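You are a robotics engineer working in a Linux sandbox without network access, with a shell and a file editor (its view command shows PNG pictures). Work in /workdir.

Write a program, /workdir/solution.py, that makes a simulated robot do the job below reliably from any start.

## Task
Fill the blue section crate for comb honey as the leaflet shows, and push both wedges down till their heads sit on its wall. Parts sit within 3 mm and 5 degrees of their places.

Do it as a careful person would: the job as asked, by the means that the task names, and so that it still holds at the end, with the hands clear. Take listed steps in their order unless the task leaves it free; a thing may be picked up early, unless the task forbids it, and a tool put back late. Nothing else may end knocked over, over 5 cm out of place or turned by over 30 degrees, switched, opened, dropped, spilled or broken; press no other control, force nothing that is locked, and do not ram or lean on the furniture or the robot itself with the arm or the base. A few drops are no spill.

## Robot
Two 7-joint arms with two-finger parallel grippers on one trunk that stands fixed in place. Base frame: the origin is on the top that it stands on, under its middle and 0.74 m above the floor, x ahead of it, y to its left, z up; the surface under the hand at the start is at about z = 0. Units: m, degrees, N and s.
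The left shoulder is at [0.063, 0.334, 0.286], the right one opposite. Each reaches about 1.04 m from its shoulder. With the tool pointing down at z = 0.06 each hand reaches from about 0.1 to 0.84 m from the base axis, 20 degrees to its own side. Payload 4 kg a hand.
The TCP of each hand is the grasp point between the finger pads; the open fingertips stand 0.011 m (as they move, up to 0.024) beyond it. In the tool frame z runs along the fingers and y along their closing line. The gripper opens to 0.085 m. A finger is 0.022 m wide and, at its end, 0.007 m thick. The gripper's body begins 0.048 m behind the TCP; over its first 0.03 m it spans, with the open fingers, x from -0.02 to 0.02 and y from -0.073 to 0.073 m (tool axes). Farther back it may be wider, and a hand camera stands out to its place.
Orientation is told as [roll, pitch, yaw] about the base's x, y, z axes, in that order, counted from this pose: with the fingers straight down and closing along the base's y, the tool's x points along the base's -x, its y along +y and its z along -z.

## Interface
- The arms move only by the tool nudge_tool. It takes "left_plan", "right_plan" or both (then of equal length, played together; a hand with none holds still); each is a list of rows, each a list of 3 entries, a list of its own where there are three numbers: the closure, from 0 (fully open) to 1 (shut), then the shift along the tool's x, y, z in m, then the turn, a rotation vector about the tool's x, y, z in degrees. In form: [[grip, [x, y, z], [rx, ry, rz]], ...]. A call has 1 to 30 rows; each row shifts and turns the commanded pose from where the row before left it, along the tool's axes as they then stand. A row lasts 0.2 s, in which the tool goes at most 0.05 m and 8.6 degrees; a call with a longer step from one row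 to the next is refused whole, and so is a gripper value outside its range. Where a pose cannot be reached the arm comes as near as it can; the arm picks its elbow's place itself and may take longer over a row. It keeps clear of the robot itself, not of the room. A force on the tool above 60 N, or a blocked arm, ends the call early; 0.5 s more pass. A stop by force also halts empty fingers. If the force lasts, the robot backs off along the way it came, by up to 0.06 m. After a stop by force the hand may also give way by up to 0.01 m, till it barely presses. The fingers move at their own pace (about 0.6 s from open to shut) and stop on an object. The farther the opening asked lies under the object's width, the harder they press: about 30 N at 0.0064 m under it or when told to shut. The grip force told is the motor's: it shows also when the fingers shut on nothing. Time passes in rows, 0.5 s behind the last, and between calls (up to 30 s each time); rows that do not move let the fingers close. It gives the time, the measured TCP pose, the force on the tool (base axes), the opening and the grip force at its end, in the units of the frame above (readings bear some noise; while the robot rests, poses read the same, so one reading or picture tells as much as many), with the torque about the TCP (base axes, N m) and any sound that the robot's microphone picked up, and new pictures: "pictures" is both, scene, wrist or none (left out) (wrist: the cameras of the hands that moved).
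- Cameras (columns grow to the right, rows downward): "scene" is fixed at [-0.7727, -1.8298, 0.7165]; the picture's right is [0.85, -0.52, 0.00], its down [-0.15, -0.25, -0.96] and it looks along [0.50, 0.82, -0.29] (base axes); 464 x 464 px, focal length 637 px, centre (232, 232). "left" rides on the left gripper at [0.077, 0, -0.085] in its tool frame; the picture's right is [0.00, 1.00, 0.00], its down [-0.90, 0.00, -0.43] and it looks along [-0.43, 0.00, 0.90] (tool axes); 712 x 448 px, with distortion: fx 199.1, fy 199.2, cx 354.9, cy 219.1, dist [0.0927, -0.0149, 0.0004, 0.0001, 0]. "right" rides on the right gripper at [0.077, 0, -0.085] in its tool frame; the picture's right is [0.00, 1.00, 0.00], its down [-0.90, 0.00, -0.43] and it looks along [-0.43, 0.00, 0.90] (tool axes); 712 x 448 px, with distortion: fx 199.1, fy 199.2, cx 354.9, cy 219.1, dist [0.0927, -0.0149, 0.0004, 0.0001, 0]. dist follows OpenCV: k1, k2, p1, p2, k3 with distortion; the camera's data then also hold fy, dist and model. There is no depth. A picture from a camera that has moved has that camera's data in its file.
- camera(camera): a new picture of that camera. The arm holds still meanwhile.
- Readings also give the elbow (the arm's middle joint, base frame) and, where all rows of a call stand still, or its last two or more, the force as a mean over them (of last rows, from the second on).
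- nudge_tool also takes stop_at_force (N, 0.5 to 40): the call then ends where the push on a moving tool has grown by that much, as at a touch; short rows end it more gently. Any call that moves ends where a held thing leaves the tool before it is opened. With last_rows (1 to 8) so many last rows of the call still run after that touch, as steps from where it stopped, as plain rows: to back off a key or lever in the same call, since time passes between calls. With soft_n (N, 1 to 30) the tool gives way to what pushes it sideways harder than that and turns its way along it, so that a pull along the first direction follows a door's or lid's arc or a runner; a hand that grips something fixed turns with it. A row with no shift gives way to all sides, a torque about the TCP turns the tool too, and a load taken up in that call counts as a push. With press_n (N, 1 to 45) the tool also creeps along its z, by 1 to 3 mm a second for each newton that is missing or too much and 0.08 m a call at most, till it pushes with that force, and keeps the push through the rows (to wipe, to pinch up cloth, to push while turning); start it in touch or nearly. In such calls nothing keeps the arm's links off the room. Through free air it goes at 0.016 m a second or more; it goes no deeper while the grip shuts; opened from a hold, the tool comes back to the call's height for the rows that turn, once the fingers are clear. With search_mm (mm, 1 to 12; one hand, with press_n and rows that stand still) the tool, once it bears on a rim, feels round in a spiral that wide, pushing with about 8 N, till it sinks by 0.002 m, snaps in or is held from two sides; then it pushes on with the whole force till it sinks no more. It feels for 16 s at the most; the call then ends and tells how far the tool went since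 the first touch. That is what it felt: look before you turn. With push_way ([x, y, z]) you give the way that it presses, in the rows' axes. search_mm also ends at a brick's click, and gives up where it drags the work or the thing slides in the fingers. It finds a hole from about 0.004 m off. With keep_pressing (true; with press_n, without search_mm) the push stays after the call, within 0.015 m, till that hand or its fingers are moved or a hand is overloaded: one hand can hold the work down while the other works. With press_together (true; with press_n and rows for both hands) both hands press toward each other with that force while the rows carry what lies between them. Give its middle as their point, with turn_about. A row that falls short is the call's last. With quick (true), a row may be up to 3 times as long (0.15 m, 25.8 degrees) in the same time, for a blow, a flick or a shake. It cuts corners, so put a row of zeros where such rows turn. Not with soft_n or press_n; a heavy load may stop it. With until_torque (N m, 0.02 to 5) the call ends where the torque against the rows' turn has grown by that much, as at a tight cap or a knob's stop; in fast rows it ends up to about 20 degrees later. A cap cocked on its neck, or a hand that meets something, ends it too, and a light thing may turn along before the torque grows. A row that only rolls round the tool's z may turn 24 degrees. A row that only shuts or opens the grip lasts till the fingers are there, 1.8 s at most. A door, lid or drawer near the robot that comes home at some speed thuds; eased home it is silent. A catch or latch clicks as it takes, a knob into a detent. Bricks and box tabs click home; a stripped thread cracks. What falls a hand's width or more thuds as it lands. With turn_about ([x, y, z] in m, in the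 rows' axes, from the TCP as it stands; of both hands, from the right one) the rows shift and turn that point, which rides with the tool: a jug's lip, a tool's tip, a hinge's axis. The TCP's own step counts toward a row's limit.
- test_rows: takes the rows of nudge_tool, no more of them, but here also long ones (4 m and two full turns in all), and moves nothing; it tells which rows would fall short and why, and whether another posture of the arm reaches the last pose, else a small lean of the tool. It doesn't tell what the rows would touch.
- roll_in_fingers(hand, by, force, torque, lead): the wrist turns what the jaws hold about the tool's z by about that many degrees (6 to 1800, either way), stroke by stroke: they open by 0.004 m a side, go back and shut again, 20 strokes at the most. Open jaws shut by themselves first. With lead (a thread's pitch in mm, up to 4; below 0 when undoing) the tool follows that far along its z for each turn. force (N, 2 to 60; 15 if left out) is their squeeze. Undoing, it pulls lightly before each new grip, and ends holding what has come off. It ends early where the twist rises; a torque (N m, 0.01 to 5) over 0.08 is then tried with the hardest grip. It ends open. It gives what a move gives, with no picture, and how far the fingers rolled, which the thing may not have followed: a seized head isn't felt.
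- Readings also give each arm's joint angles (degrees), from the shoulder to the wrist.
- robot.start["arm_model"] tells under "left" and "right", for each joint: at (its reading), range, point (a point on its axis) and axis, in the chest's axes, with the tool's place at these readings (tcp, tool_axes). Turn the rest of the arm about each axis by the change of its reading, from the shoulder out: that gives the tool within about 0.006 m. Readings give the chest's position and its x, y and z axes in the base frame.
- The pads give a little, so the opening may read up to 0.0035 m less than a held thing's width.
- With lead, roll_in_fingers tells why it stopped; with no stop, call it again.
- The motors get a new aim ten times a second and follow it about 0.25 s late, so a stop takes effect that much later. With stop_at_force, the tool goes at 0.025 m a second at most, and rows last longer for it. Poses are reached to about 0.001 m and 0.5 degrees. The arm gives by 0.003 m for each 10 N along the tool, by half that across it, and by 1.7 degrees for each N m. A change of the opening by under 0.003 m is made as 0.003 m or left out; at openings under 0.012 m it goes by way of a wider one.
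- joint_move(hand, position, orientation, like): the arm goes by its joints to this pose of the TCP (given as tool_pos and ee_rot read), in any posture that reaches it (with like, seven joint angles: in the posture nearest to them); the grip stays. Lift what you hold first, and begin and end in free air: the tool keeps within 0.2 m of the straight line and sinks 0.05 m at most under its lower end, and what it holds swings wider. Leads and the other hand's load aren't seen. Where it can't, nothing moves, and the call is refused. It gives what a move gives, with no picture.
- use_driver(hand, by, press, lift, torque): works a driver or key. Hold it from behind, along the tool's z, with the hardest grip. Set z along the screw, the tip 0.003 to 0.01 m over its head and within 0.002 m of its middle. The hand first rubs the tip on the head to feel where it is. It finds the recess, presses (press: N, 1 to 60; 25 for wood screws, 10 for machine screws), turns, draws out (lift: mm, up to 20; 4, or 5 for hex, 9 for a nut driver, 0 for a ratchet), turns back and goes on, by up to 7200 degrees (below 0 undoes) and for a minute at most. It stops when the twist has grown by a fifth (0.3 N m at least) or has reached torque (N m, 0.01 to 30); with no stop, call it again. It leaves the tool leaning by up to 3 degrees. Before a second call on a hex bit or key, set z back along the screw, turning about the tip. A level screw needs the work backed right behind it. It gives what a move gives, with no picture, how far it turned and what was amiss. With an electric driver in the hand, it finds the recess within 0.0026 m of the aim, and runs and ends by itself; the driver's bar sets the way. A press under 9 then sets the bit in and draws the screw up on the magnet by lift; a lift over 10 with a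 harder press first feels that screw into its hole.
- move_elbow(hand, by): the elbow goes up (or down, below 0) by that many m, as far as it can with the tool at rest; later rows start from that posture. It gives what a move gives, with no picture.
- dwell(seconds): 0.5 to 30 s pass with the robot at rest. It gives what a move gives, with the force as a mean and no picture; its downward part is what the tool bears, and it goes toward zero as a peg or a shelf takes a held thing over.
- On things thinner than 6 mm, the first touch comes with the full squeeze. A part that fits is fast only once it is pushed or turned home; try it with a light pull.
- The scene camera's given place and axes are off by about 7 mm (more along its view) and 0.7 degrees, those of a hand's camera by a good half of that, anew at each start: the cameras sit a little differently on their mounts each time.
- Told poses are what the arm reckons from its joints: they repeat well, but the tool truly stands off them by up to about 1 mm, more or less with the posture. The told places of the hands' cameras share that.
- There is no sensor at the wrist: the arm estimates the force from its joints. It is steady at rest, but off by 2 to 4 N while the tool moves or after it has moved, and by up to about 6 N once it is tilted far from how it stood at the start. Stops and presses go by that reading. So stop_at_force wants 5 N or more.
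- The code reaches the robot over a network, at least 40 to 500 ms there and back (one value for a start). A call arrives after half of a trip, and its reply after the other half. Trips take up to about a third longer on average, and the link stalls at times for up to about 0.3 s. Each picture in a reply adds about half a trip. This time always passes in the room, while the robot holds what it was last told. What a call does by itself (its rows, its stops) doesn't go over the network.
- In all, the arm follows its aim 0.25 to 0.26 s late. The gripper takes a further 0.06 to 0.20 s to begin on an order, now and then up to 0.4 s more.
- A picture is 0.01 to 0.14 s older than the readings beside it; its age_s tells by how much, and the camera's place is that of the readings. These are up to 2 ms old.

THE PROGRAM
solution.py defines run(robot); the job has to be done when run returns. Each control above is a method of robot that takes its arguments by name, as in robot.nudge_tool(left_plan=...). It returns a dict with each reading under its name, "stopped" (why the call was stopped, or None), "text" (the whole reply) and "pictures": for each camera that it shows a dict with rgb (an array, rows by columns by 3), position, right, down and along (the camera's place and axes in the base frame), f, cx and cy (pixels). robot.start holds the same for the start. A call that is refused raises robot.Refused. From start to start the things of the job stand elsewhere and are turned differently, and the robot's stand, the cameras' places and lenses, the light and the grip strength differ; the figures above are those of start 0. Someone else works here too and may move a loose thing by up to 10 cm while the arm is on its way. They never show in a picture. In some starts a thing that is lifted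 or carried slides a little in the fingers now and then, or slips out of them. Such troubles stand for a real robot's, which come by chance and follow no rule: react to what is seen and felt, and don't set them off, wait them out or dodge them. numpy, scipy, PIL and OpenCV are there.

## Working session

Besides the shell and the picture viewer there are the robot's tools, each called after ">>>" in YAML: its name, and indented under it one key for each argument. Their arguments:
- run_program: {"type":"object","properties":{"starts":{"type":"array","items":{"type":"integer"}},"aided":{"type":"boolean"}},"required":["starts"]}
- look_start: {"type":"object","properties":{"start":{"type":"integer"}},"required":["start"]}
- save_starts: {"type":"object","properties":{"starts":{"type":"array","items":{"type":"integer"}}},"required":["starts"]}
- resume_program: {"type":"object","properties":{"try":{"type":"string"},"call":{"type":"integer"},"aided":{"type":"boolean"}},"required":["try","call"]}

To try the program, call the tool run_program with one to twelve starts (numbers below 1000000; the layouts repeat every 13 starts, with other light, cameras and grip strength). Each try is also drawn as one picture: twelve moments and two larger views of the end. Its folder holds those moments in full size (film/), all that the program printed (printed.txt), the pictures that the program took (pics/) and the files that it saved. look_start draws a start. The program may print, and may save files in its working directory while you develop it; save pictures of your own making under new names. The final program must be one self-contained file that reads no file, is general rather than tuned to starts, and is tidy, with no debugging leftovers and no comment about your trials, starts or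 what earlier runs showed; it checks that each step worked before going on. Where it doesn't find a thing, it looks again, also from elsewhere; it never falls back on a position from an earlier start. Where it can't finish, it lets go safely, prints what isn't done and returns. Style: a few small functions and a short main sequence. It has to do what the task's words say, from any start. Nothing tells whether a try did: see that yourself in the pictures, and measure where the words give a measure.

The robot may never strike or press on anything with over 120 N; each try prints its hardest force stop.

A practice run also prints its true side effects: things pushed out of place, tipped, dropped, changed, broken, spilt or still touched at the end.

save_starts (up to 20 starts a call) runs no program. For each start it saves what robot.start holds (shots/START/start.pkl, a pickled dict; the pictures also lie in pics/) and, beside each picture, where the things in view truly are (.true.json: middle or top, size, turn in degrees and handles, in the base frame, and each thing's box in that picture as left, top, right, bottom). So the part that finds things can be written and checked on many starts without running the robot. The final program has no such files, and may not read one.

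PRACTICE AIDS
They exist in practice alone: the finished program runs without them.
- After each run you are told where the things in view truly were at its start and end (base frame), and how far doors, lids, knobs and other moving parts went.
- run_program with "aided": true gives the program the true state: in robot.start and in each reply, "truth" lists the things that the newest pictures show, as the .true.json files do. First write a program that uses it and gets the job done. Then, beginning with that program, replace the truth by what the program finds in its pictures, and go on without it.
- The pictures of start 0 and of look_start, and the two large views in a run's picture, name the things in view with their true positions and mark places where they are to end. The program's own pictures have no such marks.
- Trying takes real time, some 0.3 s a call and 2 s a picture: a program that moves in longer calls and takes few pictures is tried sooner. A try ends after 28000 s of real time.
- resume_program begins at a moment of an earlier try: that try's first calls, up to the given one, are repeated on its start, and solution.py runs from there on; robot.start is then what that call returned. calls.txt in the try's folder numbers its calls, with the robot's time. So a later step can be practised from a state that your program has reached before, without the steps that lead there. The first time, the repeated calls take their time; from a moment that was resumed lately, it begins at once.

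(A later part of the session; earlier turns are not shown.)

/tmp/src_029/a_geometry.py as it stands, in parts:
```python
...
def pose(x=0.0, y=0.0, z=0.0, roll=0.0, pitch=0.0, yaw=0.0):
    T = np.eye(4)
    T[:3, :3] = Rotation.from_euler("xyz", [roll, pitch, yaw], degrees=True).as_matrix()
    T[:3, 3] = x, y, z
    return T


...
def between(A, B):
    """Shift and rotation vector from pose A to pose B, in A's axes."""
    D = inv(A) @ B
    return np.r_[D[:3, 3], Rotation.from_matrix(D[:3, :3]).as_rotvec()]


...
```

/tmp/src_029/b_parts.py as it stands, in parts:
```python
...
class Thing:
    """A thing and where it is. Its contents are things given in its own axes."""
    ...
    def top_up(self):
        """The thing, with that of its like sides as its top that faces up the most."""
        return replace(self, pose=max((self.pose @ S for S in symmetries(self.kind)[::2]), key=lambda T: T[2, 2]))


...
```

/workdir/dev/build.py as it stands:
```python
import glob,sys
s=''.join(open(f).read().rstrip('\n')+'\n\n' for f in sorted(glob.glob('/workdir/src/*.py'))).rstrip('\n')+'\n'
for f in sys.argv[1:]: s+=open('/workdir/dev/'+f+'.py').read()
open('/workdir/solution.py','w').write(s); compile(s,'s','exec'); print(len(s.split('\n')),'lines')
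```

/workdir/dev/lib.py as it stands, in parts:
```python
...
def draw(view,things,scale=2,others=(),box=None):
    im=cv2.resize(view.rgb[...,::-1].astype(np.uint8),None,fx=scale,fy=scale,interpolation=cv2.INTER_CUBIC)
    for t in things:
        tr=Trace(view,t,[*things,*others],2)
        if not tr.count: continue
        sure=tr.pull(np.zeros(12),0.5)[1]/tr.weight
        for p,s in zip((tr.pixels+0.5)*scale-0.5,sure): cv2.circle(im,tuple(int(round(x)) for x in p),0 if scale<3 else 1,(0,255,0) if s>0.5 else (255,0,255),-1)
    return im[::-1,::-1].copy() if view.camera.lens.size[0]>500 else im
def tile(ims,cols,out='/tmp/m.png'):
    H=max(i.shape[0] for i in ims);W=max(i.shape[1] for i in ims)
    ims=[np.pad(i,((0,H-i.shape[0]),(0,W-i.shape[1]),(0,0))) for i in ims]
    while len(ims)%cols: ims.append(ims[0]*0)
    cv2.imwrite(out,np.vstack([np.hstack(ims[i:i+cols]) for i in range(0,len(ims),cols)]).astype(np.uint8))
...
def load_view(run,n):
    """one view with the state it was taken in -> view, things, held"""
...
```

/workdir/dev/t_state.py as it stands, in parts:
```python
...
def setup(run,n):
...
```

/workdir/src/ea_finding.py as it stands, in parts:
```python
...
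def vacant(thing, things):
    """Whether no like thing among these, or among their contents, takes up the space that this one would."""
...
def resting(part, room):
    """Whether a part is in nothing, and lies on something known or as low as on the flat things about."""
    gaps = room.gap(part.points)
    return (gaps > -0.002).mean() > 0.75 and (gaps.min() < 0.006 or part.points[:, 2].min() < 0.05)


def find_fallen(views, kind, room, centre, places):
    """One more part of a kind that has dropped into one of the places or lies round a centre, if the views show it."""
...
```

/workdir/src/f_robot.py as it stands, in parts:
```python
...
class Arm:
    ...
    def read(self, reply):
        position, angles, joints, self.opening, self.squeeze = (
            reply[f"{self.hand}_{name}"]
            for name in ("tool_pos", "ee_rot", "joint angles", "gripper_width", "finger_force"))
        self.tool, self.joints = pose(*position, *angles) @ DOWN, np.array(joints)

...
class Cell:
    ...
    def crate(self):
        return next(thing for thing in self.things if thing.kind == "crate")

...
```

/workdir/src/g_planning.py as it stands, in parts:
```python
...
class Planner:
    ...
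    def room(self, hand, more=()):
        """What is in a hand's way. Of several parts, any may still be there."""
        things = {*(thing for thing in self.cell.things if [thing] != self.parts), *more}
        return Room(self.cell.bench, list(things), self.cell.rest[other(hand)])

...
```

View /tmp/m.png

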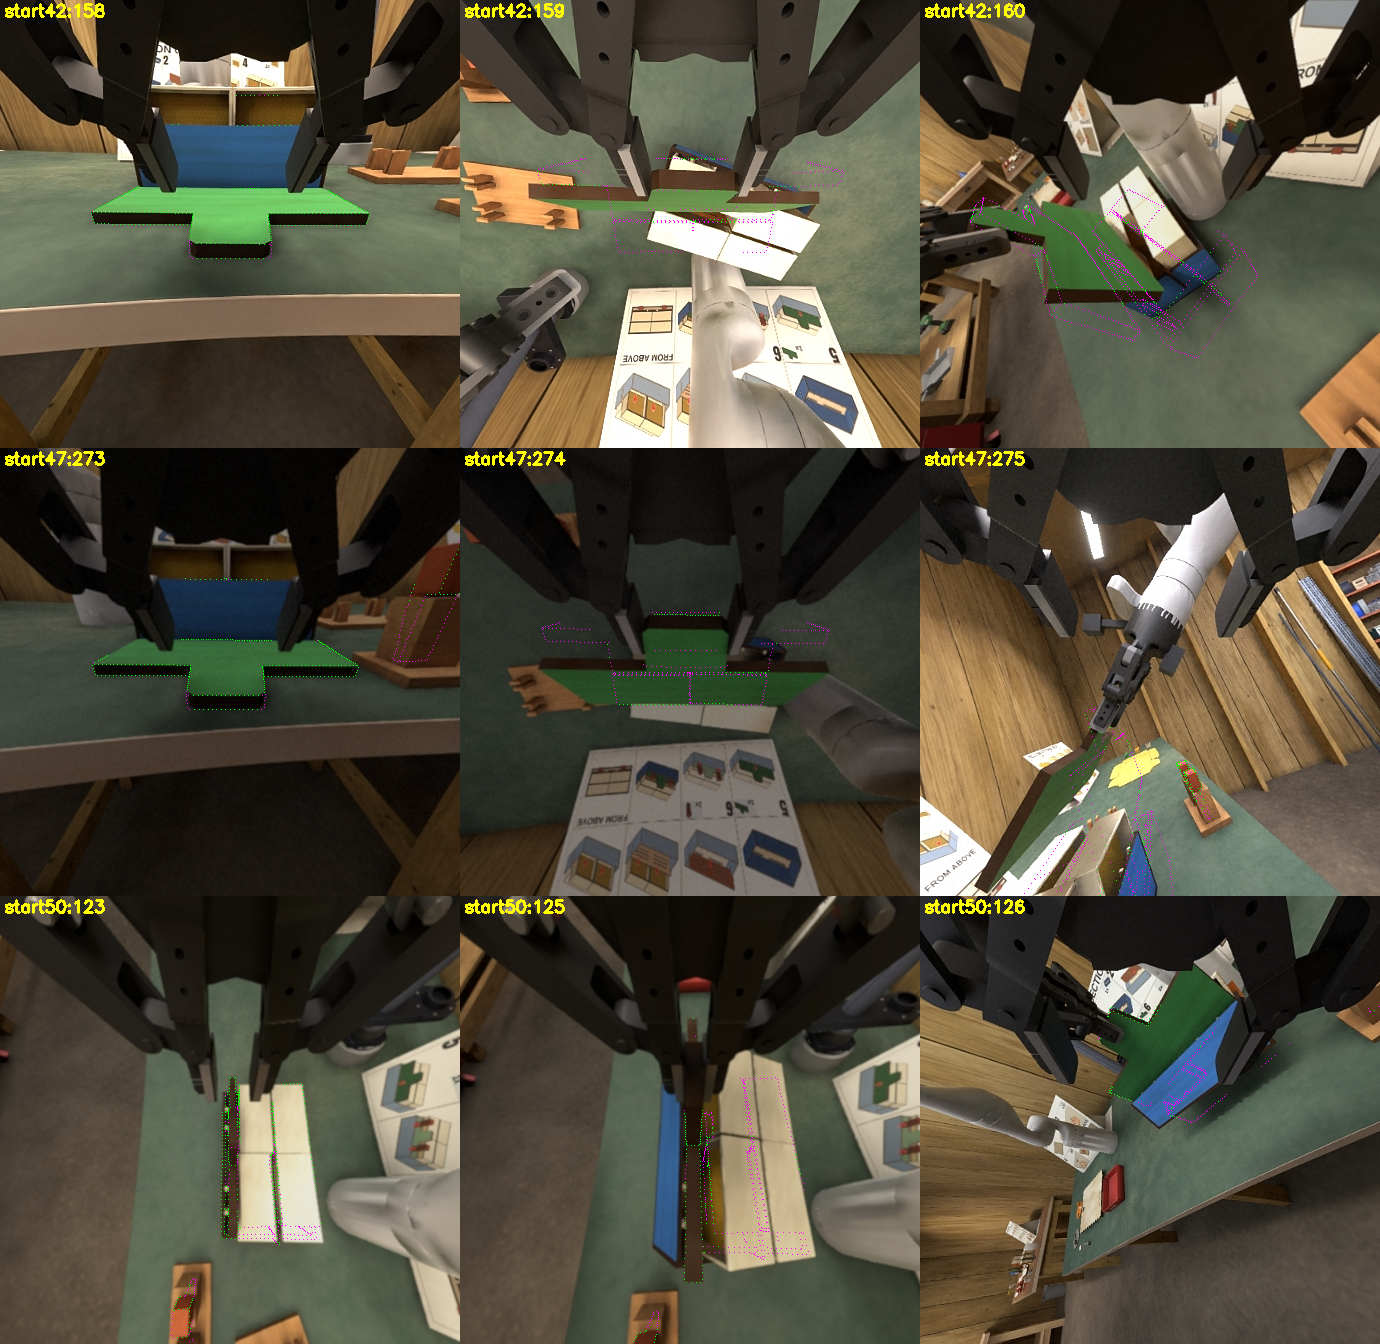

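```bash
cd /workdir; python dev/build.py; grep -E "FALLEN|DROP " runs/030_start43/log.txt | head; cat > /tmp/t43.py <<'E'
exec(open('/workdir/dev/t_state.py').read().split("if sys.argv[0]")[0])
md=lambda v:' '.join(f'{x:.0f}' for x in np.r_[v[:3]*1000,np.degrees(v[3:])])
run='030_start43'; n=int(sys.argv[1]); cell=setup(run,n); V=[load_view(run,k)[0] for k in range(n-12,n+1)]
print([(t.kind,md(between(cell.crate.pose,t.pose))) for t in cell.things if t.kind=='section'])
_ex=examine; seen=[]
def examine(views,slacks,*a,**k):
    t=next(iter(slacks)); b=t.pose; r=_ex(views,slacks,*a,**k); room=cell.room('left')
    if t.kind=='section': print('  ',md(between(cell.crate.pose,Thing('section',b).top_up().pose)),'->',md(between(cell.crate.pose,t.top_up().pose)),f'{r[0]:.2f}',vacant(t,cell.things),resting(t,room)); seen.append((r[0],t))
    return r
find_fallen(V,'section',cell.room('left'),cell.crate.pose[:2,3],[])
t=max(seen,key=lambda x:x[0])[1]
tile([draw(v,[t],1.3,cell.things)[40:460,200:720] for v in V[-4:]+V[3:5]],3)
E
OMP_NUM_THREADS=1 python /tmp/t43.py $(grep -m1 -oP "FALLEN section v\K\d+" runs/030_start43/log.txt)
```

```text
1871 lines
[121] DROP 0 separator 0.3 10.1 80.6 -0.3 -0.2 0.3
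[240] FALLEN separator v34 [ 0.196 -0.339  0.051] up [-0.    -0.002  1.   ] low 0.0141
[397] DROP 2 section -58.4 39.4 82.4 -0.3 0.1 -0.3
[510] FALLEN section v71 None
[551] FALLEN section v75 None
[598] FALLEN section v79 None
[651] FALLEN section v83 None
[681] FALLEN section v87 None
[789] FALLEN section v100 None
[831] FALLEN section v104 None
[('section', '-220 -154 0 -1 -0 -18'), ('section', '46 -156 0 -0 0 44')]
   226 -282 99 -2 2 177 -> 223 -273 98 9 2 177 0.19 True False
   223 -273 98 9 2 177 -> 225 -275 95 7 2 177 0.19 True False
   229 -282 7 -5 1 -2 -> 247 -281 15 -11 -11 -2 0.21 True True
   247 -281 15 -11 -11 -2 -> 249 -281 15 -11 -12 -2 0.20 True True
   -252 -257 7 -1 0 -4 -> -269 -258 2 -11 -0 -3 0.18 True True
   -269 -258 2 -11 -0 -3 -> -271 -260 -2 -11 0 -3 0.16 True True
   -226 -151 6 -1 4 -16 -> -220 -154 0 -1 0 -18 0.75 False True
   -220 -154 0 -1 0 -18 -> -220 -154 0 -1 0 -18 0.75 False True
   230 -282 40 -7 1 177 -> 242 -278 47 -15 3 177 0.22 True True
   242 -278 47 -15 3 177 -> 244 -278 47 -12 3 177 0.22 True True
   -32 67 107 42 -33 -8 -> -113 42 103 44 50 40 0.26 True True
   -113 42 103 44 50 40 -> -111 45 102 45 48 39 0.26 True True
```

View /tmp/m.png

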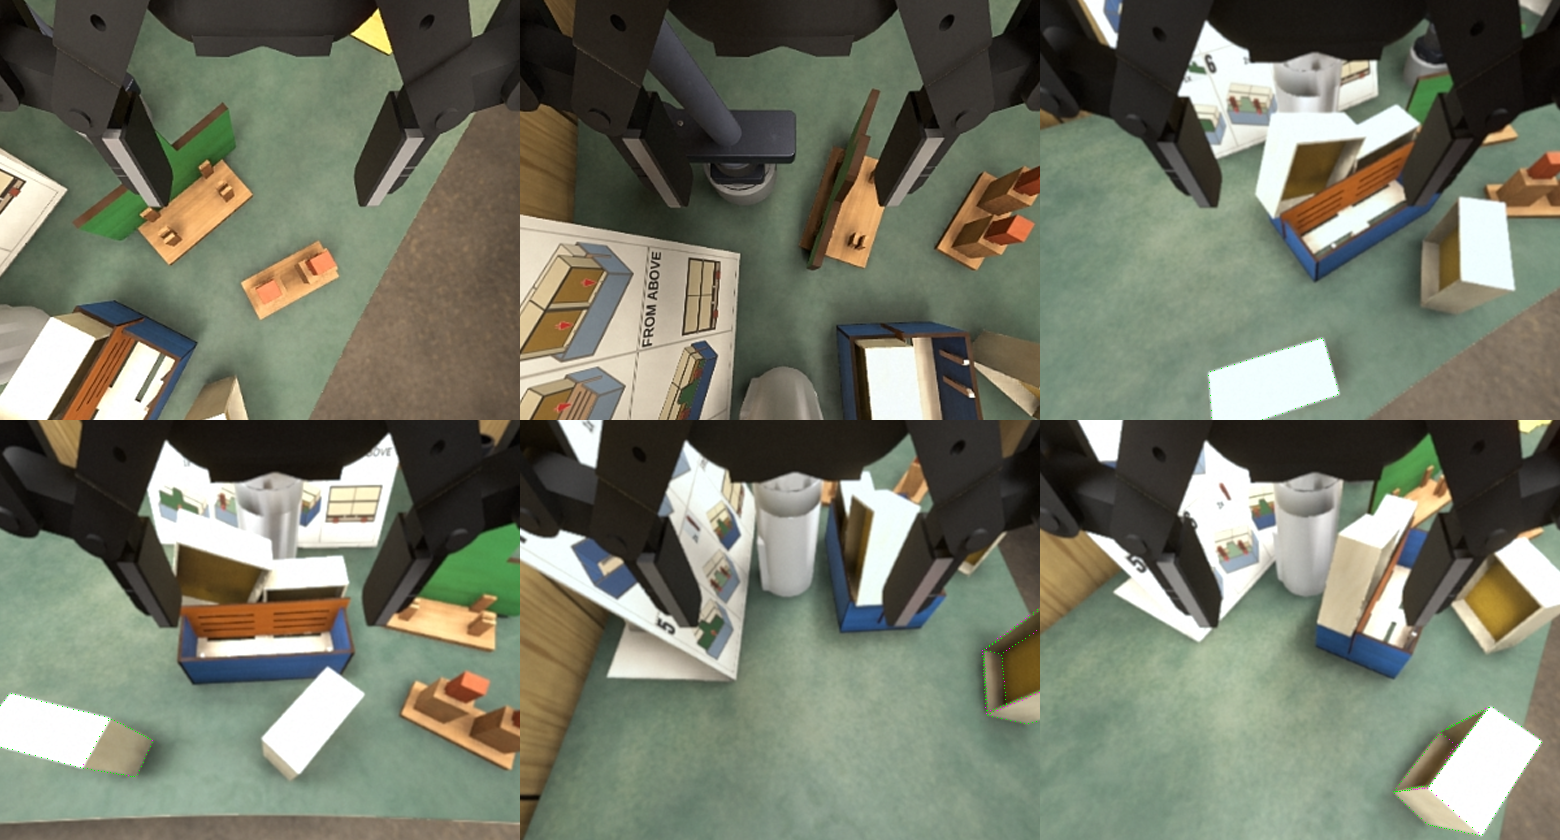

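```bash
cd /workdir; wc -l src/*.py; cat src/h_job.py
```

```text
  149 src/a_geometry.py
  101 src/b_parts.py
  139 src/c_arms.py
  163 src/d_pictures.py
  153 src/e_fitting.py
  173 src/ea_finding.py
  355 src/f_robot.py
  298 src/g_planning.py
  331 src/h_job.py
 1862 total

# ---------------------------------------------------------------- knowing where things are

STOCK = {"crate": 1, "section": 4, "separator": 1, "follower": 1, "wedge rack": 1, "wedge": 2}


def park_both(cell):
    views = []
    for arm in sorted(cell.arms.values(), key=lambda arm: -abs(arm.tool[1, 3])):
        cell.park(arm)
        views += cell.look(arm)
    return views


def blue_spot(views, bench):
    grid = plane(0.05, 0.01)
    blue = sum(ndimage.gaussian_filter(view.shows("blue", grid), 5) for view in views)
    return grid.reshape(-1, 3)[(blue * (bench.depth(grid) > 0.26)).argmax(), :2]


def get_bearings(cell):
    """Finds the bench and the crate's whereabouts, and learns how the hands' cameras sit and see. Gives their views."""
    for arm in cell.arms.values():
        arm.rise(LEAFLET_HEIGHT + 0.03)
    views = cell.start_views + park_both(cell)
    cell.bench = find_bench(views)
    cell.centre = blue_spot(views, cell.bench)
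    views += cell.survey(cell.centre, 0.48, 7)
    for arm in cell.arms.values():
        calibrate(arm.camera, views)
        balance(arm.camera, views, cell.bench)
    cell.bench, cell.start_views = find_bench(views), None
    return [view for view in views if view.camera is not cell.scene_camera]


def missing(cell, kind):
    return STOCK[kind] - sum(thing.kind == kind for thing in (*cell.things, *cell.contents()))


def wanting(cell):
    return [kind for kind in ("crate", *PARTS) if missing(cell, kind)]


def search(cell, views):
    """Adds the missing things that the views show standing. The separator can only stand in its rack."""
    known = list(cell.things)
    for kind in STOCK:
        if missing(cell, kind) and kind == "wedge":
            for rack in [thing for thing in cell.things if thing.kind == "wedge rack"]:
                cell.things += wedges_in(rack, views, [thing for thing in cell.things if thing is not rack])
        elif missing(cell, kind):
            model = Thing(kind, None, cell.contents() if kind == "crate" else ())
            cell.things += find(views, model, missing(cell, kind), cell.things, cell.bench, cell.centre)
            fit(views, {thing: seen_from(thing.pose, STANDING) for thing in cell.things}, (), TURNED_MOUNT, BLURS[2:])
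        if missing(cell, "crate"):
            return
        cell.centre = cell.crate.pose[:2, 3]
    boards = [thing for kind in ("separator", "follower") for thing in cell.things if thing.kind == kind]
    if len(boards) == 2 and (rack := rack_under(*boards)):
        cell.things = [thing for thing in cell.things if thing.kind != rack.kind] + [rack]
    else:
        cell.things = [thing for thing in cell.things if thing.kind != "separator" or thing in known]


def search_fallen(cell, views, spot):
    """Adds the missing parts that the views show lying round a spot."""
    for kind in PARTS:
        places = [cell.crate.pose @ place.pose for place in cell.due() if place.kind == kind]
        while missing(cell, kind) and (part := find_fallen(views, kind, cell.room("left"), spot, places)):
            cell.things.append(part)


def count_in(cell):
    """Counts a loose part as packed if it has dropped into a place that is due. Later parts push it the last bit."""
    for place, part in product(cell.due(), list(cell.things)):
        leeway = np.r_[0.054 if place.kind == "section" else 0.004, 0.01, 0.004, np.radians([7, 3, 6])]
        for T in (inv(cell.crate.pose) @ part.pose @ S for S in symmetries(place.kind)):
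            if part.kind == place.kind and (np.abs(between(place.pose, T)) < leeway).all():
                cell.things.remove(part)
                cell.pack(place, T)


def take_stock(cell):
    """Looks the bench over, forgets what isn't where it was, and searches for what is missing from ever more places."""
    views = get_bearings(cell) if cell.start_views else park_both(cell) + cell.survey(cell.centre, 0.48, 7)
    lost = [thing for thing in cell.things if not locate(cell, views, thing) and thing.kind != "board rack"]
    cell.things = [thing for thing in cell.things if thing not in lost]
    search(cell, views)
    lost = [arm.dropped for arm in cell.arms.values() if arm.dropped] + lost
    spots = [(thing.middle[:2], 0.15) for thing in lost[:3]]
    for spot, radius in spots + [(cell.centre + aside * cell.bench.frame[:2, 1], 0.25) for aside in (0, 0.3, -0.3)]:
        if wanting(cell):
            views += cell.survey(spot, radius, 4)
            search(cell, views)
            if not missing(cell, "crate"):
                search_fallen(cell, views, spot)
    if wanting(cell):
        raise Trouble("can't find the " + " and the ".join(wanting(cell)))
    count_in(cell)
    chart(cell.bench, views, cell.things)


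def locate(cell, views, thing):
    """Corrects the pose of a resting thing. Tells whether the views show it."""
    others = [t for t in cell.things if t is not thing] + [arm.held() for arm in cell.arms.values() if arm.load]
    share, seen = best_fit(views, around(thing), others, OTHER_ARM)
    if share > SEEN:
        thing.pose = seen.pose
    return share > SEEN


def confirm(cell, views, thing):
    if not locate(cell, views, thing):
        raise Trouble(f"the {thing.kind} isn't where it was")


def locate_load(cell, views, arm):
    """Corrects how the load sits in the fingers, where it may have slid and swung. Tells whether the views show it."""
    pads, crate = arm.tool @ pose(z=0.012), cell.crate
    firm, loose = (seen_from(arm.load.pose, slack(0.5 + 6 * k, 0.5, 0.5 + 6 * k, 0.4, 0.4 + 4 * k, 0.4))
                   for k in (0, 1 if len(views) > 1 else 0.2))
    slides = [(0, 0, firm, BLURS), (0, 0, loose, BLURS[2:]), (0, 0, loose, BLURS)]
    slides += [(0, 0, FALLEN, (8, *BLURS))] if arm.load.kind == "section" else []
    slides += [(drop, swing, loose, BLURS) for swing in (0, 8, -8, 16, -16, 26, -26, 38, -38) for drop in (0.003, 0.01)]
    guesses = (({Thing(arm.load.kind, raised(pads @ pose(pitch=swing) @ inv(pads) @ arm.held().pose, -drop)): play,
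                 replace(crate): slack(1, 1, 1, 0.2, 0.2, 0.5)}, blurs) for drop, swing, play, blurs in slides)
    share, held, seen = best_fit(views, guesses, [thing for thing in cell.things if thing is not crate], OTHER_ARM, 3)
    if share > SEEN:
        arm.load.pose = inv(arm.tool) @ crate.pose @ inv(seen.pose) @ held.pose
    return share > SEEN


def seated(cell, views, place, limits):
    """Measures a packed part against the crate. Tells whether it sits within a distance and an angle of its place."""
    crate, others = cell.without(place)
    guesses = [({Thing(place.kind, raised(crate.pose @ place.pose, up)): SEATED, replace(crate): SEATED}, blurs)
               for up, blurs in ((0, BLURS[2:]), (0, BLURS), (0.008, BLURS), (0.016, BLURS), (0.024, BLURS))]
    share, part, crate = best_fit(views, guesses, others, OTHER_ARM)
    seen = inv(crate.pose) @ part.pose
    if share > SEEN:
        cell.pack(place, seen)
    return share > SEEN and (apart(seen, place.pose) < limits).all()


# ---------------------------------------------------------------- the job

MOST_TROUBLES, MOST_FETCHES = 14, 28


def pick(cell, plan):
    """Takes a part and lifts it. A hand that meets something or misses backs out the way it came."""
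    arm, part, grasp = cell.arms[plan.hand], plan.part, plan.grasp

    def approach(distance):
        confirm(cell, cell.look(arm), part)
        return arm.feel([part.pose @ grasp.backed(distance)])

    cell.park(cell.arms[other(plan.hand)])
    arm.grip(grasp.width + GAPE)
    cell.travel(arm, plan.over_part)
    if not approach(BACK_OFF):
        raise Trouble(f"the hand met something near the {part.kind}")
    outside = arm.tool
    if not (approach(0) and arm.take(part, grasp)):
        arm.grip(grasp.width + GAPE)
        arm.feel([outside])
        raise Trouble(f"the hand got no hold of the {part.kind}")
    cell.things.remove(part)
    if not arm.feel([raised(arm.tool, 0.06)]):
        raise Trouble(f"the {part.kind} is stuck")
    arm.move(raised(arm.aim, LIFT - 0.06))


def post_watcher(cell, arm, tools):
    """Brings the free hand to where it sees the load from the side, while the arm passes these tool poses."""
    watcher = cell.arms[other(arm.hand)]
    watcher.grip(FULL_OPENING)
    now, low = cell.room(watcher.hand), posture(arm.hand, tools[-1])[0]
    stages = [(now, arm.held().middle - 0.04 * UP)]
    if np.isfinite(low).all():
        stages.append((replace(now, other_arm=low), tools[-1][:3, 3] * (1, 1, 0) + 0.085 * UP))
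    for joints in islice(cell.side_posts(watcher, arm.tool[:3, 1], stages), 4):
        with suppress(Trouble):
            cell.travel(watcher, joints)
            return [watcher]
    return []


def misfit(cell, eyes, goal, hidden=False):
    """Looks, and tells how far the load's farthest corner is from where a pose in the crate's axes puts it.

    Where the crate may hide the load and it doesn't show, it counts as sitting in the fingers as last seen."""
    views, arm = cell.look(*eyes), eyes[0]
    confirm(cell, views, cell.crate)
    if not (locate_load(cell, views, arm) or hidden):
        raise Trouble(f"lost sight of the {arm.load.kind} in the hand")
    corners = arm.load.shape.corners.reshape(-1, 3)
    return norm(apply(arm.held().pose, corners) - apply(cell.crate.pose @ goal, corners)).max()


def lower(cell, eyes, legs):
    """Takes the load through the legs of its way in, looking after each. Tells whether it arrived, else backs out."""
    arm, height = eyes[0], eyes[0].tool[2, 3]

    def carry(leg, last):
        free = arm.feel([cell.crate.pose @ T @ inv(arm.load.pose) for T in leg], 0.004)
        return free, misfit(cell, eyes, leg[-1], last)

    misfit(cell, eyes, legs[0][0])
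    for number, leg in enumerate(legs):
        last = leg is legs[-1]
        free, off = carry(leg, last)
        if free and off > 0.002 and (number < 2 or len(leg) == 1):
            free, off = carry(leg[-1:], last)
        if off > (0.007 if last and arm.load.kind == "wedge" else 0.004) or not (free or last):
            arm.feel([raised(arm.tool, height - arm.tool[2, 3])])
            return False
    return True


def insert(cell, plan):
    arm, place = cell.arms[plan.hand], plan.place
    cell.travel(arm, plan.over_place)
    mate = next((spot.part for group in cell.steps if place in group for spot in group if spot.part), None)
    planned = place.tools(plan.flip @ plan.grasp.pose, mate)
    eyes = [arm] + post_watcher(cell, arm, [cell.crate.pose @ leg[-1] for leg in planned])
    legs = [[T @ inv(plan.grasp.pose) for T in leg] for leg in planned]
    if not any(lower(cell, eyes, legs) for _ in range(3)):
        raise Trouble(f"the {place.kind} doesn't go in")
    arm.release()
    cell.pack(place, place.pose)
    if not seated(cell, cell.look(*eyes), place, (0.03 if place.kind == "wedge" else 0.007, 10)):
        cell.unpack(place)
        raise Trouble(f"{place.name} doesn't stay in its place")


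def set_down(cell, arm, above, target):
    """Carries the load to a posture above a pose, sets it down there and lets go."""
    cell.travel(arm, above)
    eyes = [arm] + post_watcher(cell, arm, [target @ inv(arm.load.pose)])
    for height in (0.06, 0.037, 0.01, 0):
        locate_load(cell, cell.look(*eyes), arm)
        if not arm.feel([raised(target, height) @ inv(arm.load.pose)]):
            break
    cell.things.append(arm.held().top_up())
    arm.release()


def fetch_next(cell):
    """Brings the next part into the crate or to a stop. If that fails with the part still in the hand, it goes back."""
    if len(cell.tries) >= MOST_FETCHES:
        raise Trouble("too many tries")
    plan = plan_next(cell)
    cell.tries.append(plan)
    arm = cell.arms[plan.hand]
    try:
        pick(cell, plan)
        if isinstance(plan.place, Stop):
            set_down(cell, arm, plan.over_place, cell.crate.pose @ plan.place.pose @ plan.flip)
        else:
            insert(cell, plan)
    except Trouble:
        with suppress(Trouble):
            if arm.load:
                arm.rise()
                cell.park(cell.arms[other(plan.hand)])
                set_down(cell, arm, plan.over_part, plan.part.pose)
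        raise


def press(cell, place):
    """Pushes a wedge down with the shut fingertips till they feel its head sit on the wall."""
    before = cell.crate.pose
    hand, above, seat = plan_press(cell, place)
    arm = cell.arms[hand]
    cell.park(cell.arms[other(hand)])
    arm.grip(0)
    cell.travel(arm, above)
    confirm(cell, cell.look(arm), cell.crate)
    seat = cell.crate.pose @ inv(before) @ seat
    arm.feel([raised(seat, 0.035)])
    for force in (20, 35):
        arm.feel([raised(seat, -0.0004 * force)], 0.003, force)
        left = arm.tool[2, 3] - seat[2, 3]
        arm.move(raised(seat, max(left, 0) + 0.005))
        if left < 0.002:
            cell.pack(place, place.pose)
            return arm.move(raised(seat, 0.08))
    raise Trouble("a wedge doesn't go down")


def inspect(cell):
    """Measures the parts in the crate but the separator, which the sections hide. A wedge amiss is to be set anew."""
    views = cell.survey(cell.crate.pose[:2, 3], 0.15, 4)
    confirm(cell, views, cell.crate)
    amiss = [place for place in cell.places[1:] if not seated(cell, views, place, (0.004, 5))]
    for place in amiss:
        if place.kind == "wedge":
            cell.unpack(place)
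    if amiss:
        raise Trouble("out of place: " + ", ".join(place.name for place in amiss))


def free_hands(cell):
    """Lowers what a hand still holds till it rests, lets go, and lifts the hands clear."""
    for arm in cell.arms.values():
        with suppress(Trouble):
            if arm.load:
                arm.feel([raised(arm.tool, -arm.held().points[:, 2].min())])
            if arm.squeeze > 5:
                arm.release()
            arm.rise(0.24)


def run(robot):
    cell, troubles = Cell(robot, leaflet_steps()), []
    while len(troubles) < MOST_TROUBLES and all(troubles.count(trouble) < 3 for trouble in troubles):
        try:
            take_stock(cell)
            while cell.due():
                fetch_next(cell)
            for place in cell.steps[-1]:
                press(cell, place)
            inspect(cell)
            return print("The crate is filled and wedged.")
        except (Trouble, robot.Refused) as trouble:
            print("Trouble:", trouble)
            troubles.append((str(trouble), len(cell.tries)))
            free_hands(cell)
    left_out = ", ".join(place.name for place in cell.places if not place.part)
    print("Not done:", left_out or "seating all parts and the wedges")
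```

```bash
cd /workdir; cat src/g_planning.py
```

```text
# ---------------------------------------------------------------- planning

OUT_OF_REACH = 100


def at(x, y, z, roll=0.0, pitch=0.0, yaw=0.0):
    return pose(x * MM, y * MM, z * MM, roll, pitch, yaw)


@dataclass(eq=False)
class Place:
    """Where a part belongs, in the crate's axes: x along it, -y towards the wall with the ribs."""
    name: str
    kind: str
    pose: np.ndarray
    part: Thing = None

    def way(self, side, mate):
        """The part's poses on its way in, in legs, from above the crate to where it is let go.

        Each tight gap is entered one side at a time: the part is set lightly against that side before it passes the
        other. A board dips the end at which it is held, a section uses the separator and its mate in the row."""
        x, y, z = self.pose[:3, 3] / MM
        away, against, dip = -3 * side, 1.6 * side, 3 * side
        if self.kind == "separator":
            return [[at(0, y, 110)], [at(0, y, 81)], [at(0, y, 58), at(away, y, 38, pitch=dip)],
                    [at(away, y, 24, pitch=dip), at(against, y, 24, pitch=dip), at(against, y, 18)],
                    [at(0, y, z + 0.3)]]
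        if self.kind == "follower":
            return [[at(away, y - 22, 130)], [at(away, y - 22, 86, pitch=dip), at(away, y - 4, 86, pitch=dip)],
                    [at(away, y - 4, 74.5, pitch=dip), at(against, y - 4, 74.5, pitch=dip), at(against, y - 4, 67)],
                    [at(0, y - 3, 9)], [at(0, y + 0.4, z + 0.5)]]
        if self.kind == "wedge":
            return [[at(x, y - 4, 120)], [at(x, y - 4, 81), at(x, y + 3.3, 81)],
                    [at(x, y + 3.3, 72), at(x, y + 0.6, z + 29)]]
        outward = (3 + max(abs(x) - abs(mate.pose[0, 3]) / MM, 0), -1.2, -0.3) if mate else (-3.5, -3.5, 0.5)
        clear, down, last = x + np.sign(x) * np.array(outward)
        if y > 0:
            return [[at(clear, y + 3, 125)], [at(clear, y + 3, 83)], [at(down, y - 1.4, 81), at(down, y - 1.4, 68)],
                    [at((down + x) / 2, y - 0.3, 10)], [at(last, y - 0.3, z + 0.3)]]
        # The front row leans outward, which leaves room for a finger between the rows.
        legs = [[(clear, 118)], [(clear, 78)], [(down, 76), (down, 63)], [((down + x) / 2, 5)], [(last, 0)]]
        return [[at(u, y, z + 3.6, roll=8) @ at(0, 0, up) for u, up in leg] for leg in legs]

    def tools(self, grasp, mate=None):
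        """The tool's poses on that way, for a tool pose in the place's axes."""
        return [[T @ grasp for T in leg] for leg in self.way(1 if grasp[0, 3] > 0 else -1, mate)]


class Stop(Place):
    """Where a part is set down to be taken anew."""

    def way(self, side, mate):
        return [[raised(self.pose, height)] for height in (LIFT, 0.04, 0.002)]


def leaflet_steps():
    """The places, in groups that are filled one after the other."""
    return [[Place("the separator", "separator", at(0, 11, 13.5))],
            [Place("a section of the back row", "section", at(x, 37, 5)) for x in (-54.5, 54.5)],
            [Place("a section of the front row", "section", at(x, -15, 5)) for x in (-54.5, 54.5)],
            [Place("the follower", "follower", at(0, -44, 5))],
            [Place("a wedge", "wedge", at(x, -59.5, 23)) for x in (-65, 65)]]


@dataclass(eq=False)
class Grasp:
    """The tool's pose in a part's axes, and the way off the side that the fingers reach over."""
    pose: np.ndarray
    out: np.ndarray
    width: float
    effort: float

    def backed(self, distance):
        return pose(*distance * self.out) @ self.pose

    def strain(self, T):
        """How awkwardly the hand stands at a part in this pose: leaning, with its camera below, or from the side."""
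        camera, _, fingers_up = T[2, :3] @ self.pose[:3, :3]
        lean = np.degrees(np.arccos(np.clip(-fingers_up, -1, 1)))
        if lean >= 100:
            return np.inf
        return lean / 20 + 4 * ramp(lean, 55, 90) + 2 * max(0, -camera) + 3 * (1 - T[2, :3] @ self.out)


# A hold is a pose on a side of the part (z out of it, y the closing line), the width there,
# how deep the fingers may reach, and where along that side. The makeshift ones only serve to reach a stop.
HOLDS = {"section": [(at(0, 0, 108), 48, (22, 18), (0, 25, -25, 42, -42))],
         "separator": [(at(0, 0, 74), 3, (27, 18), (0, 60, -60, 85, -85))],
         "follower": [(at(0, 0, 135), 10, (24, 18), (0,)), (at(0, 5, 110, -90, -90), 56, (10,), (0,))],
         "wedge": [(at(0, 0, 82, yaw=90), 24, (26, 18), (0, 4, -4)), (at(0, 0, 82), 20, (26, 18), (0,)),
                   (at(0, 10, 67, -90, -90), 24, (17,), (0,)), (at(12, 0, 67, pitch=90), 20, (20,), (0,))]}
MAKESHIFT = {"section": [(at(52.5, 24, 54, -90, -90), 3, (20,), (0, 15, -15))],
             "separator": [(at(0, 1.5, 37, -90), 74, (14, 4), (0, 50, -50, 97, -97)),
                           (at(118, 0, 55, pitch=90), 3, (22,), (0,))],
             "follower": [(at(108, 0, 62, pitch=90), 10, (24,), (0,)), (at(75, 0, 85), 10, (24,), (0,))],
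             "wedge": [(at(0, 6, 22, -90, -90), 24, (9,), (0, 15)), (at(12, 2, 22, pitch=90), 8, (18,), (0,)),
                       *((side @ pose(roll=roll), width, (11,), (0,))
                         for side, width, _, _ in HOLDS["wedge"][2:] for roll in (20, -20))]}
# Roll and pitch at which parts rest on the bench so that they can be taken from there to their places.
RESTS = {"section": [(0, 0), (0, 90), (0, 180), (0, 270)], "separator": [], "follower": [(90, 0)],
         "wedge": [(90, 0), (-90, 0), (0, 90), (0, -90)]}


@lru_cache
def grasps(kind, makeshift):
    found = []
    for side, width, depths, offsets in (MAKESHIFT if makeshift else HOLDS)[kind]:
        sides = [side] if side[2, 2] > 0.9 and not makeshift else [S @ side for S in symmetries(kind)]
        for side, offset, tilt, yaw, depth in product(sides, offsets, range(-70, 71, 10), (0, 180), depths):
            tips = at(offset, 0, 11 * abs(np.sin(np.radians(tilt))) - depth, pitch=tilt)
            T = side @ tips @ pose(yaw=yaw) @ DOWN @ pose(z=-fingertip(width * MM))
            found.append(Grasp(T, side[:3, 2], width * MM, abs(offset) / 25 + 3 * (depth < depths[0])))
    return found


def rests(part):
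    """A part's resting poses about the origin that have about the same side up as it has now."""
    middle = Thing(part.kind, np.eye(4)).points.mean(0)
    poses = [pose(roll=roll, pitch=pitch) @ pose(*-middle) for roll, pitch in RESTS[part.kind]]
    likeness = [T[2, :3] @ part.pose[2, :3] for T in poses]
    poses = [T for T, like in zip(poses, likeness) if like > max(likeness) - 0.3]
    return [raised(T, -Thing(part.kind, T).points[:, 2].min()) for T in poses]


def stop_poses(cell, part):
    """Where a part might be set down: a board in its rack, all but sections on something tall, any on bare bench."""
    random, bench = np.random.default_rng(len(cell.tries)), cell.bench
    for stand in cell.things:
        if stand.kind == "board rack" and part.kind in ("separator", "follower"):
            yield stand.pose @ at(0, 25 if part.kind == "follower" else -25, 10)
    for yaw, stand in product(range(0, 360, 30), cell.things):
        if stand.kind in ("crate", "section") and stand.pose[2, 2] > 0.99 and part.kind == "separator":
            yield stand.pose @ pose(z=stand.shape.high[2], yaw=yaw) @ at(0, 37, 1.5, roll=90)
    for number, rest in product(range(1000), rests(part)):
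        T = pose(yaw=random.uniform(0, 360)) @ rest
        if part.kind != "section" and number < 40:
            yield cell.crate.pose @ at(random.uniform(-70, 70), 11, 113.5) @ T
        T = pose(*random.normal(part.middle[:2], 0.08 + number / 4000)) @ T
        if bench.clearance(Thing(part.kind, T).points).min() > 0.025 and bench.depth(T[:3, 3]) < BENCH_WIDTH - 0.1:
            yield T


def stops(cell, part):
    """The first of those poses at which nothing else is."""
    room = Room(cell.bench, [thing for thing in cell.things if thing is not part], None)
    free = (T for T in stop_poses(cell, part) if room.gap(Thing(part.kind, T).points).min() > -0.002)
    return [Stop("a stop", part.kind, inv(cell.crate.pose) @ T) for T in islice(free, 80)]


def passage(room, hand, tools, opening, load=np.zeros((0, 3))):
    """How awkward it is to pass these tool poses, and the posture to begin in, which has room for a load's points."""
    options = [(np.inf, None)]
    for swivel in (0, 20, -20, 40, -40):
        joints = posture(hand, tools, swivel)
        play = joint_room(joints).min()
        if play > 4 and np.ptp(joints, axis=0).max() < 90 and abs(swivel) / 10 < options[-1][0]:
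            gap = room.robot_gap(hand, joints, hand_points(opening)).min()
            if gap > 0.022 and room.robot_gap(hand, joints[0], load)[0] > 0.004:
                options.append((abs(swivel) / 10 + 5 * ramp(gap, 0.06, 0.022) + 3 * ramp(play, 15, 4), joints[0]))
    effort, joints = min(options, key=lambda option: option[0])
    gap = -1 if joints is None else room.thing_gap(tools, hand_points(opening, 0.005)).min()
    return (effort + 3 * ramp(gap, 0.005, 0.001), joints) if gap > 0.001 else (np.inf, None)


@dataclass
class Plan:
    """How a part gets to a place. Without a hand, it doesn't."""
    effort: float
    part: Thing
    place: Place
    hand: str = None
    grasp: Grasp = None
    flip: np.ndarray = None
    over_part: np.ndarray = None
    over_place: np.ndarray = None


class Planner:
    """Weighs the ways to bring one of some like parts to the places that are due."""

    def __init__(self, cell, parts):
        self.cell, self.crate, self.parts, self.kind, self.due = cell, cell.crate, parts, parts[0].kind, cell.due()
        self.empty = [place for place in cell.places if place.kind == self.kind and not place.part]
        self.fetch, self.bring, self.pair = (lru_cache(None)(method) for method in (self.fetch, self.bring, self.pair))

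    def room(self, hand, more=()):
        """What is in a hand's way. Of several parts, any may still be there."""
        things = {*(thing for thing in self.cell.things if [thing] != self.parts), *more}
        return Room(self.cell.bench, list(things), self.cell.rest[other(hand)])

    def passage(self, hand, grasp, tools, gape, more):
        load = Thing(self.kind, inv(grasp.pose))
        return passage(self.room(hand, more), hand, tools, grasp.width + gape, load.points)

    def pinches_more(self, part, grasp, hand):
        """Whether the fingers would shut on something else along with the part."""
        room = self.room(hand)
        room.things = [thing for thing in room.things if thing is not part]
        return room.thing_gap(part.pose @ grasp.backed(0.003), fingers(grasp.width).surface(0.005))[0] < MM / 2

    def fetch(self, part, grasp, hand):
        """The passage down to a part."""
        tools = [raised(part.pose @ grasp.backed(back), up) for back, up in ((0.025, LIFT - 0.025), (0.025, 0), (0, 0))]
        effort, joints = self.passage(hand, grasp, np.array(tools), GAPE, [part])
        return (np.inf, None) if joints is None or self.pinches_more(part, grasp, hand) else (effort, joints)

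    def bring(self, place, grasp, hand, flip):
        """The passage down to a place and off the part there, with the places filled that come before it."""
        legs, leaving = (place.tools(pose(yaw=flip) @ grasp.backed(back)) for back in (0, BACK_OFF))
        tools = self.crate.pose @ np.array([leg[0] for leg in legs[:-1]] + legs[-1] + leaving[-1])
        before = self.due if place in self.empty and place not in self.due else []
        return self.passage(hand, grasp, tools, RELEASE, [Thing(self.kind, self.crate.pose @ p.pose) for p in before])

    def holds(self, part, place):
        """Efforts, grasps and flips for a part and a place, the easiest first.

        A section that leans may roll between the fingers, so it only goes to a stop."""
        options = grasps(self.kind, False)
        if isinstance(place, Stop):
            options = options + grasps(self.kind, True)
        elif self.kind == "section" and abs(part.pose[2, 1]) > 0.2:
            options = []
        options = [(grasp.effort + grasp.strain(part.pose) + grasp.strain(place.pose @ pose(yaw=flip)), grasp, flip)
                   for flip in ((0,) if self.kind == "wedge" else (0, 180)) for grasp in options]
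        return sorted(options, key=lambda option: option[0])

    def times_tried(self, hand, tool):
        earlier = [plan.part.pose @ plan.grasp.pose for plan in self.cell.tries if plan.hand == hand]
        return sum((apart(T, tool) < (0.02, 25)).all() for T in earlier)

    def pair(self, part, place):
        """The best plan for a part and a place."""
        best = Plan(OUT_OF_REACH, part, place)
        for (effort, grasp, flip), hand in product(self.holds(part, place), HANDS):
            if effort < best.effort and effort + self.fetch(part, grasp, hand)[0] < best.effort:
                first, over_part = self.fetch(part, grasp, hand)
                second, over_place = self.bring(place, grasp, hand, flip)
                swing = 0 if over_place is None else np.abs(over_part - over_place).max() / 120
                effort += first + second + swing + 5 * self.times_tried(hand, part.pose @ grasp.pose)
                if effort < best.effort:
                    best = Plan(effort, part, place, hand, grasp, pose(yaw=flip), over_part, over_place)
        return best

    def straight_in(self):
        """A plan for a place that is due, chosen so that the other parts can still reach theirs, or None."""
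        orders = [list(map(self.pair, self.parts, order)) for order in permutations(self.empty, len(self.parts))]
        for order in sorted(orders, key=lambda order: sum(plan.effort for plan in order)):
            for plan in sorted(order, key=lambda plan: -plan.effort):
                if plan.hand and plan.place in self.due:
                    return plan

    def by_stop(self):
        """A plan for a stop from which a part can go straight in, or None."""
        def efforts():
            for plan in (self.pair(part, stop) for part in self.parts for stop in stops(self.cell, part)):
                if plan.hand:
                    there = Thing(self.kind, self.crate.pose @ plan.place.pose).top_up()
                    yield plan.effort + min(self.pair(there, place).effort for place in self.due), plan

        ways = islice((way for way in efforts() if way[0] < OUT_OF_REACH), 8)
        return min(ways, key=lambda way: way[0], default=(None, None))[1]


def propped(part, crate):
    """Whether a part leans, lies on something or has fallen into the crate."""
    inside = (np.abs(apply(inv(crate.pose), part.points)) < crate.shape.high)[:, :2].all(1).any()
    return inside or np.abs(part.pose[2, :3]).max() < 0.99 or part.points[:, 2].min() > 0.02


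def plan_next(cell):
    """A plan for a part of the kind that is next. A propped one comes first, before its prop is taken away."""
    parts = [thing for thing in cell.things if thing.kind == cell.due()[0].kind]
    first = [part for part in parts if propped(part, cell.crate)]
    for choice in [first, parts] if 0 < len(first) < len(parts) else [parts]:
        planner = Planner(cell, choice)
        if plan := planner.straight_in() or planner.by_stop():
            return plan
    raise Trouble(f"no hand can take the {parts[0].kind}")


def plan_press(cell, place):
    """The hand, its posture above a wedge, and the tool pose at which shut fingertips have the wedge's head home."""
    crate, others = cell.without(place)
    head, options = crate.pose @ place.pose @ pose(z=SHAPES["wedge"].high[2]), []
    for tilt, hand, yaw in product((0, 15, -15, 30, -30), HANDS, range(0, 360, 30)):
        if all(abs(tilt) / 5 < option[0] for option in options):
            tips = raised(head, 0.011 * abs(np.sin(np.radians(tilt)))) @ pose(yaw=yaw) @ pose(pitch=tilt)
            tool = tips @ DOWN @ pose(z=-fingertip(0))
            way = np.array([raised(tool, height) for height in (0.12, 0.08, 0.04, 0.02, 0.003)])
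            effort, joints = passage(Room(cell.bench, [crate, *others], cell.rest[other(hand)]), hand, way, 0)
            if joints is not None:
                effort += abs(tilt) / 5 + np.abs(joints - cell.arms[hand].joints).max() / 120
                options.append((effort, hand, joints, tool))
    if not options:
        raise Trouble("no hand can press a wedge")
    return min(options, key=lambda option: option[0])[1:]
```

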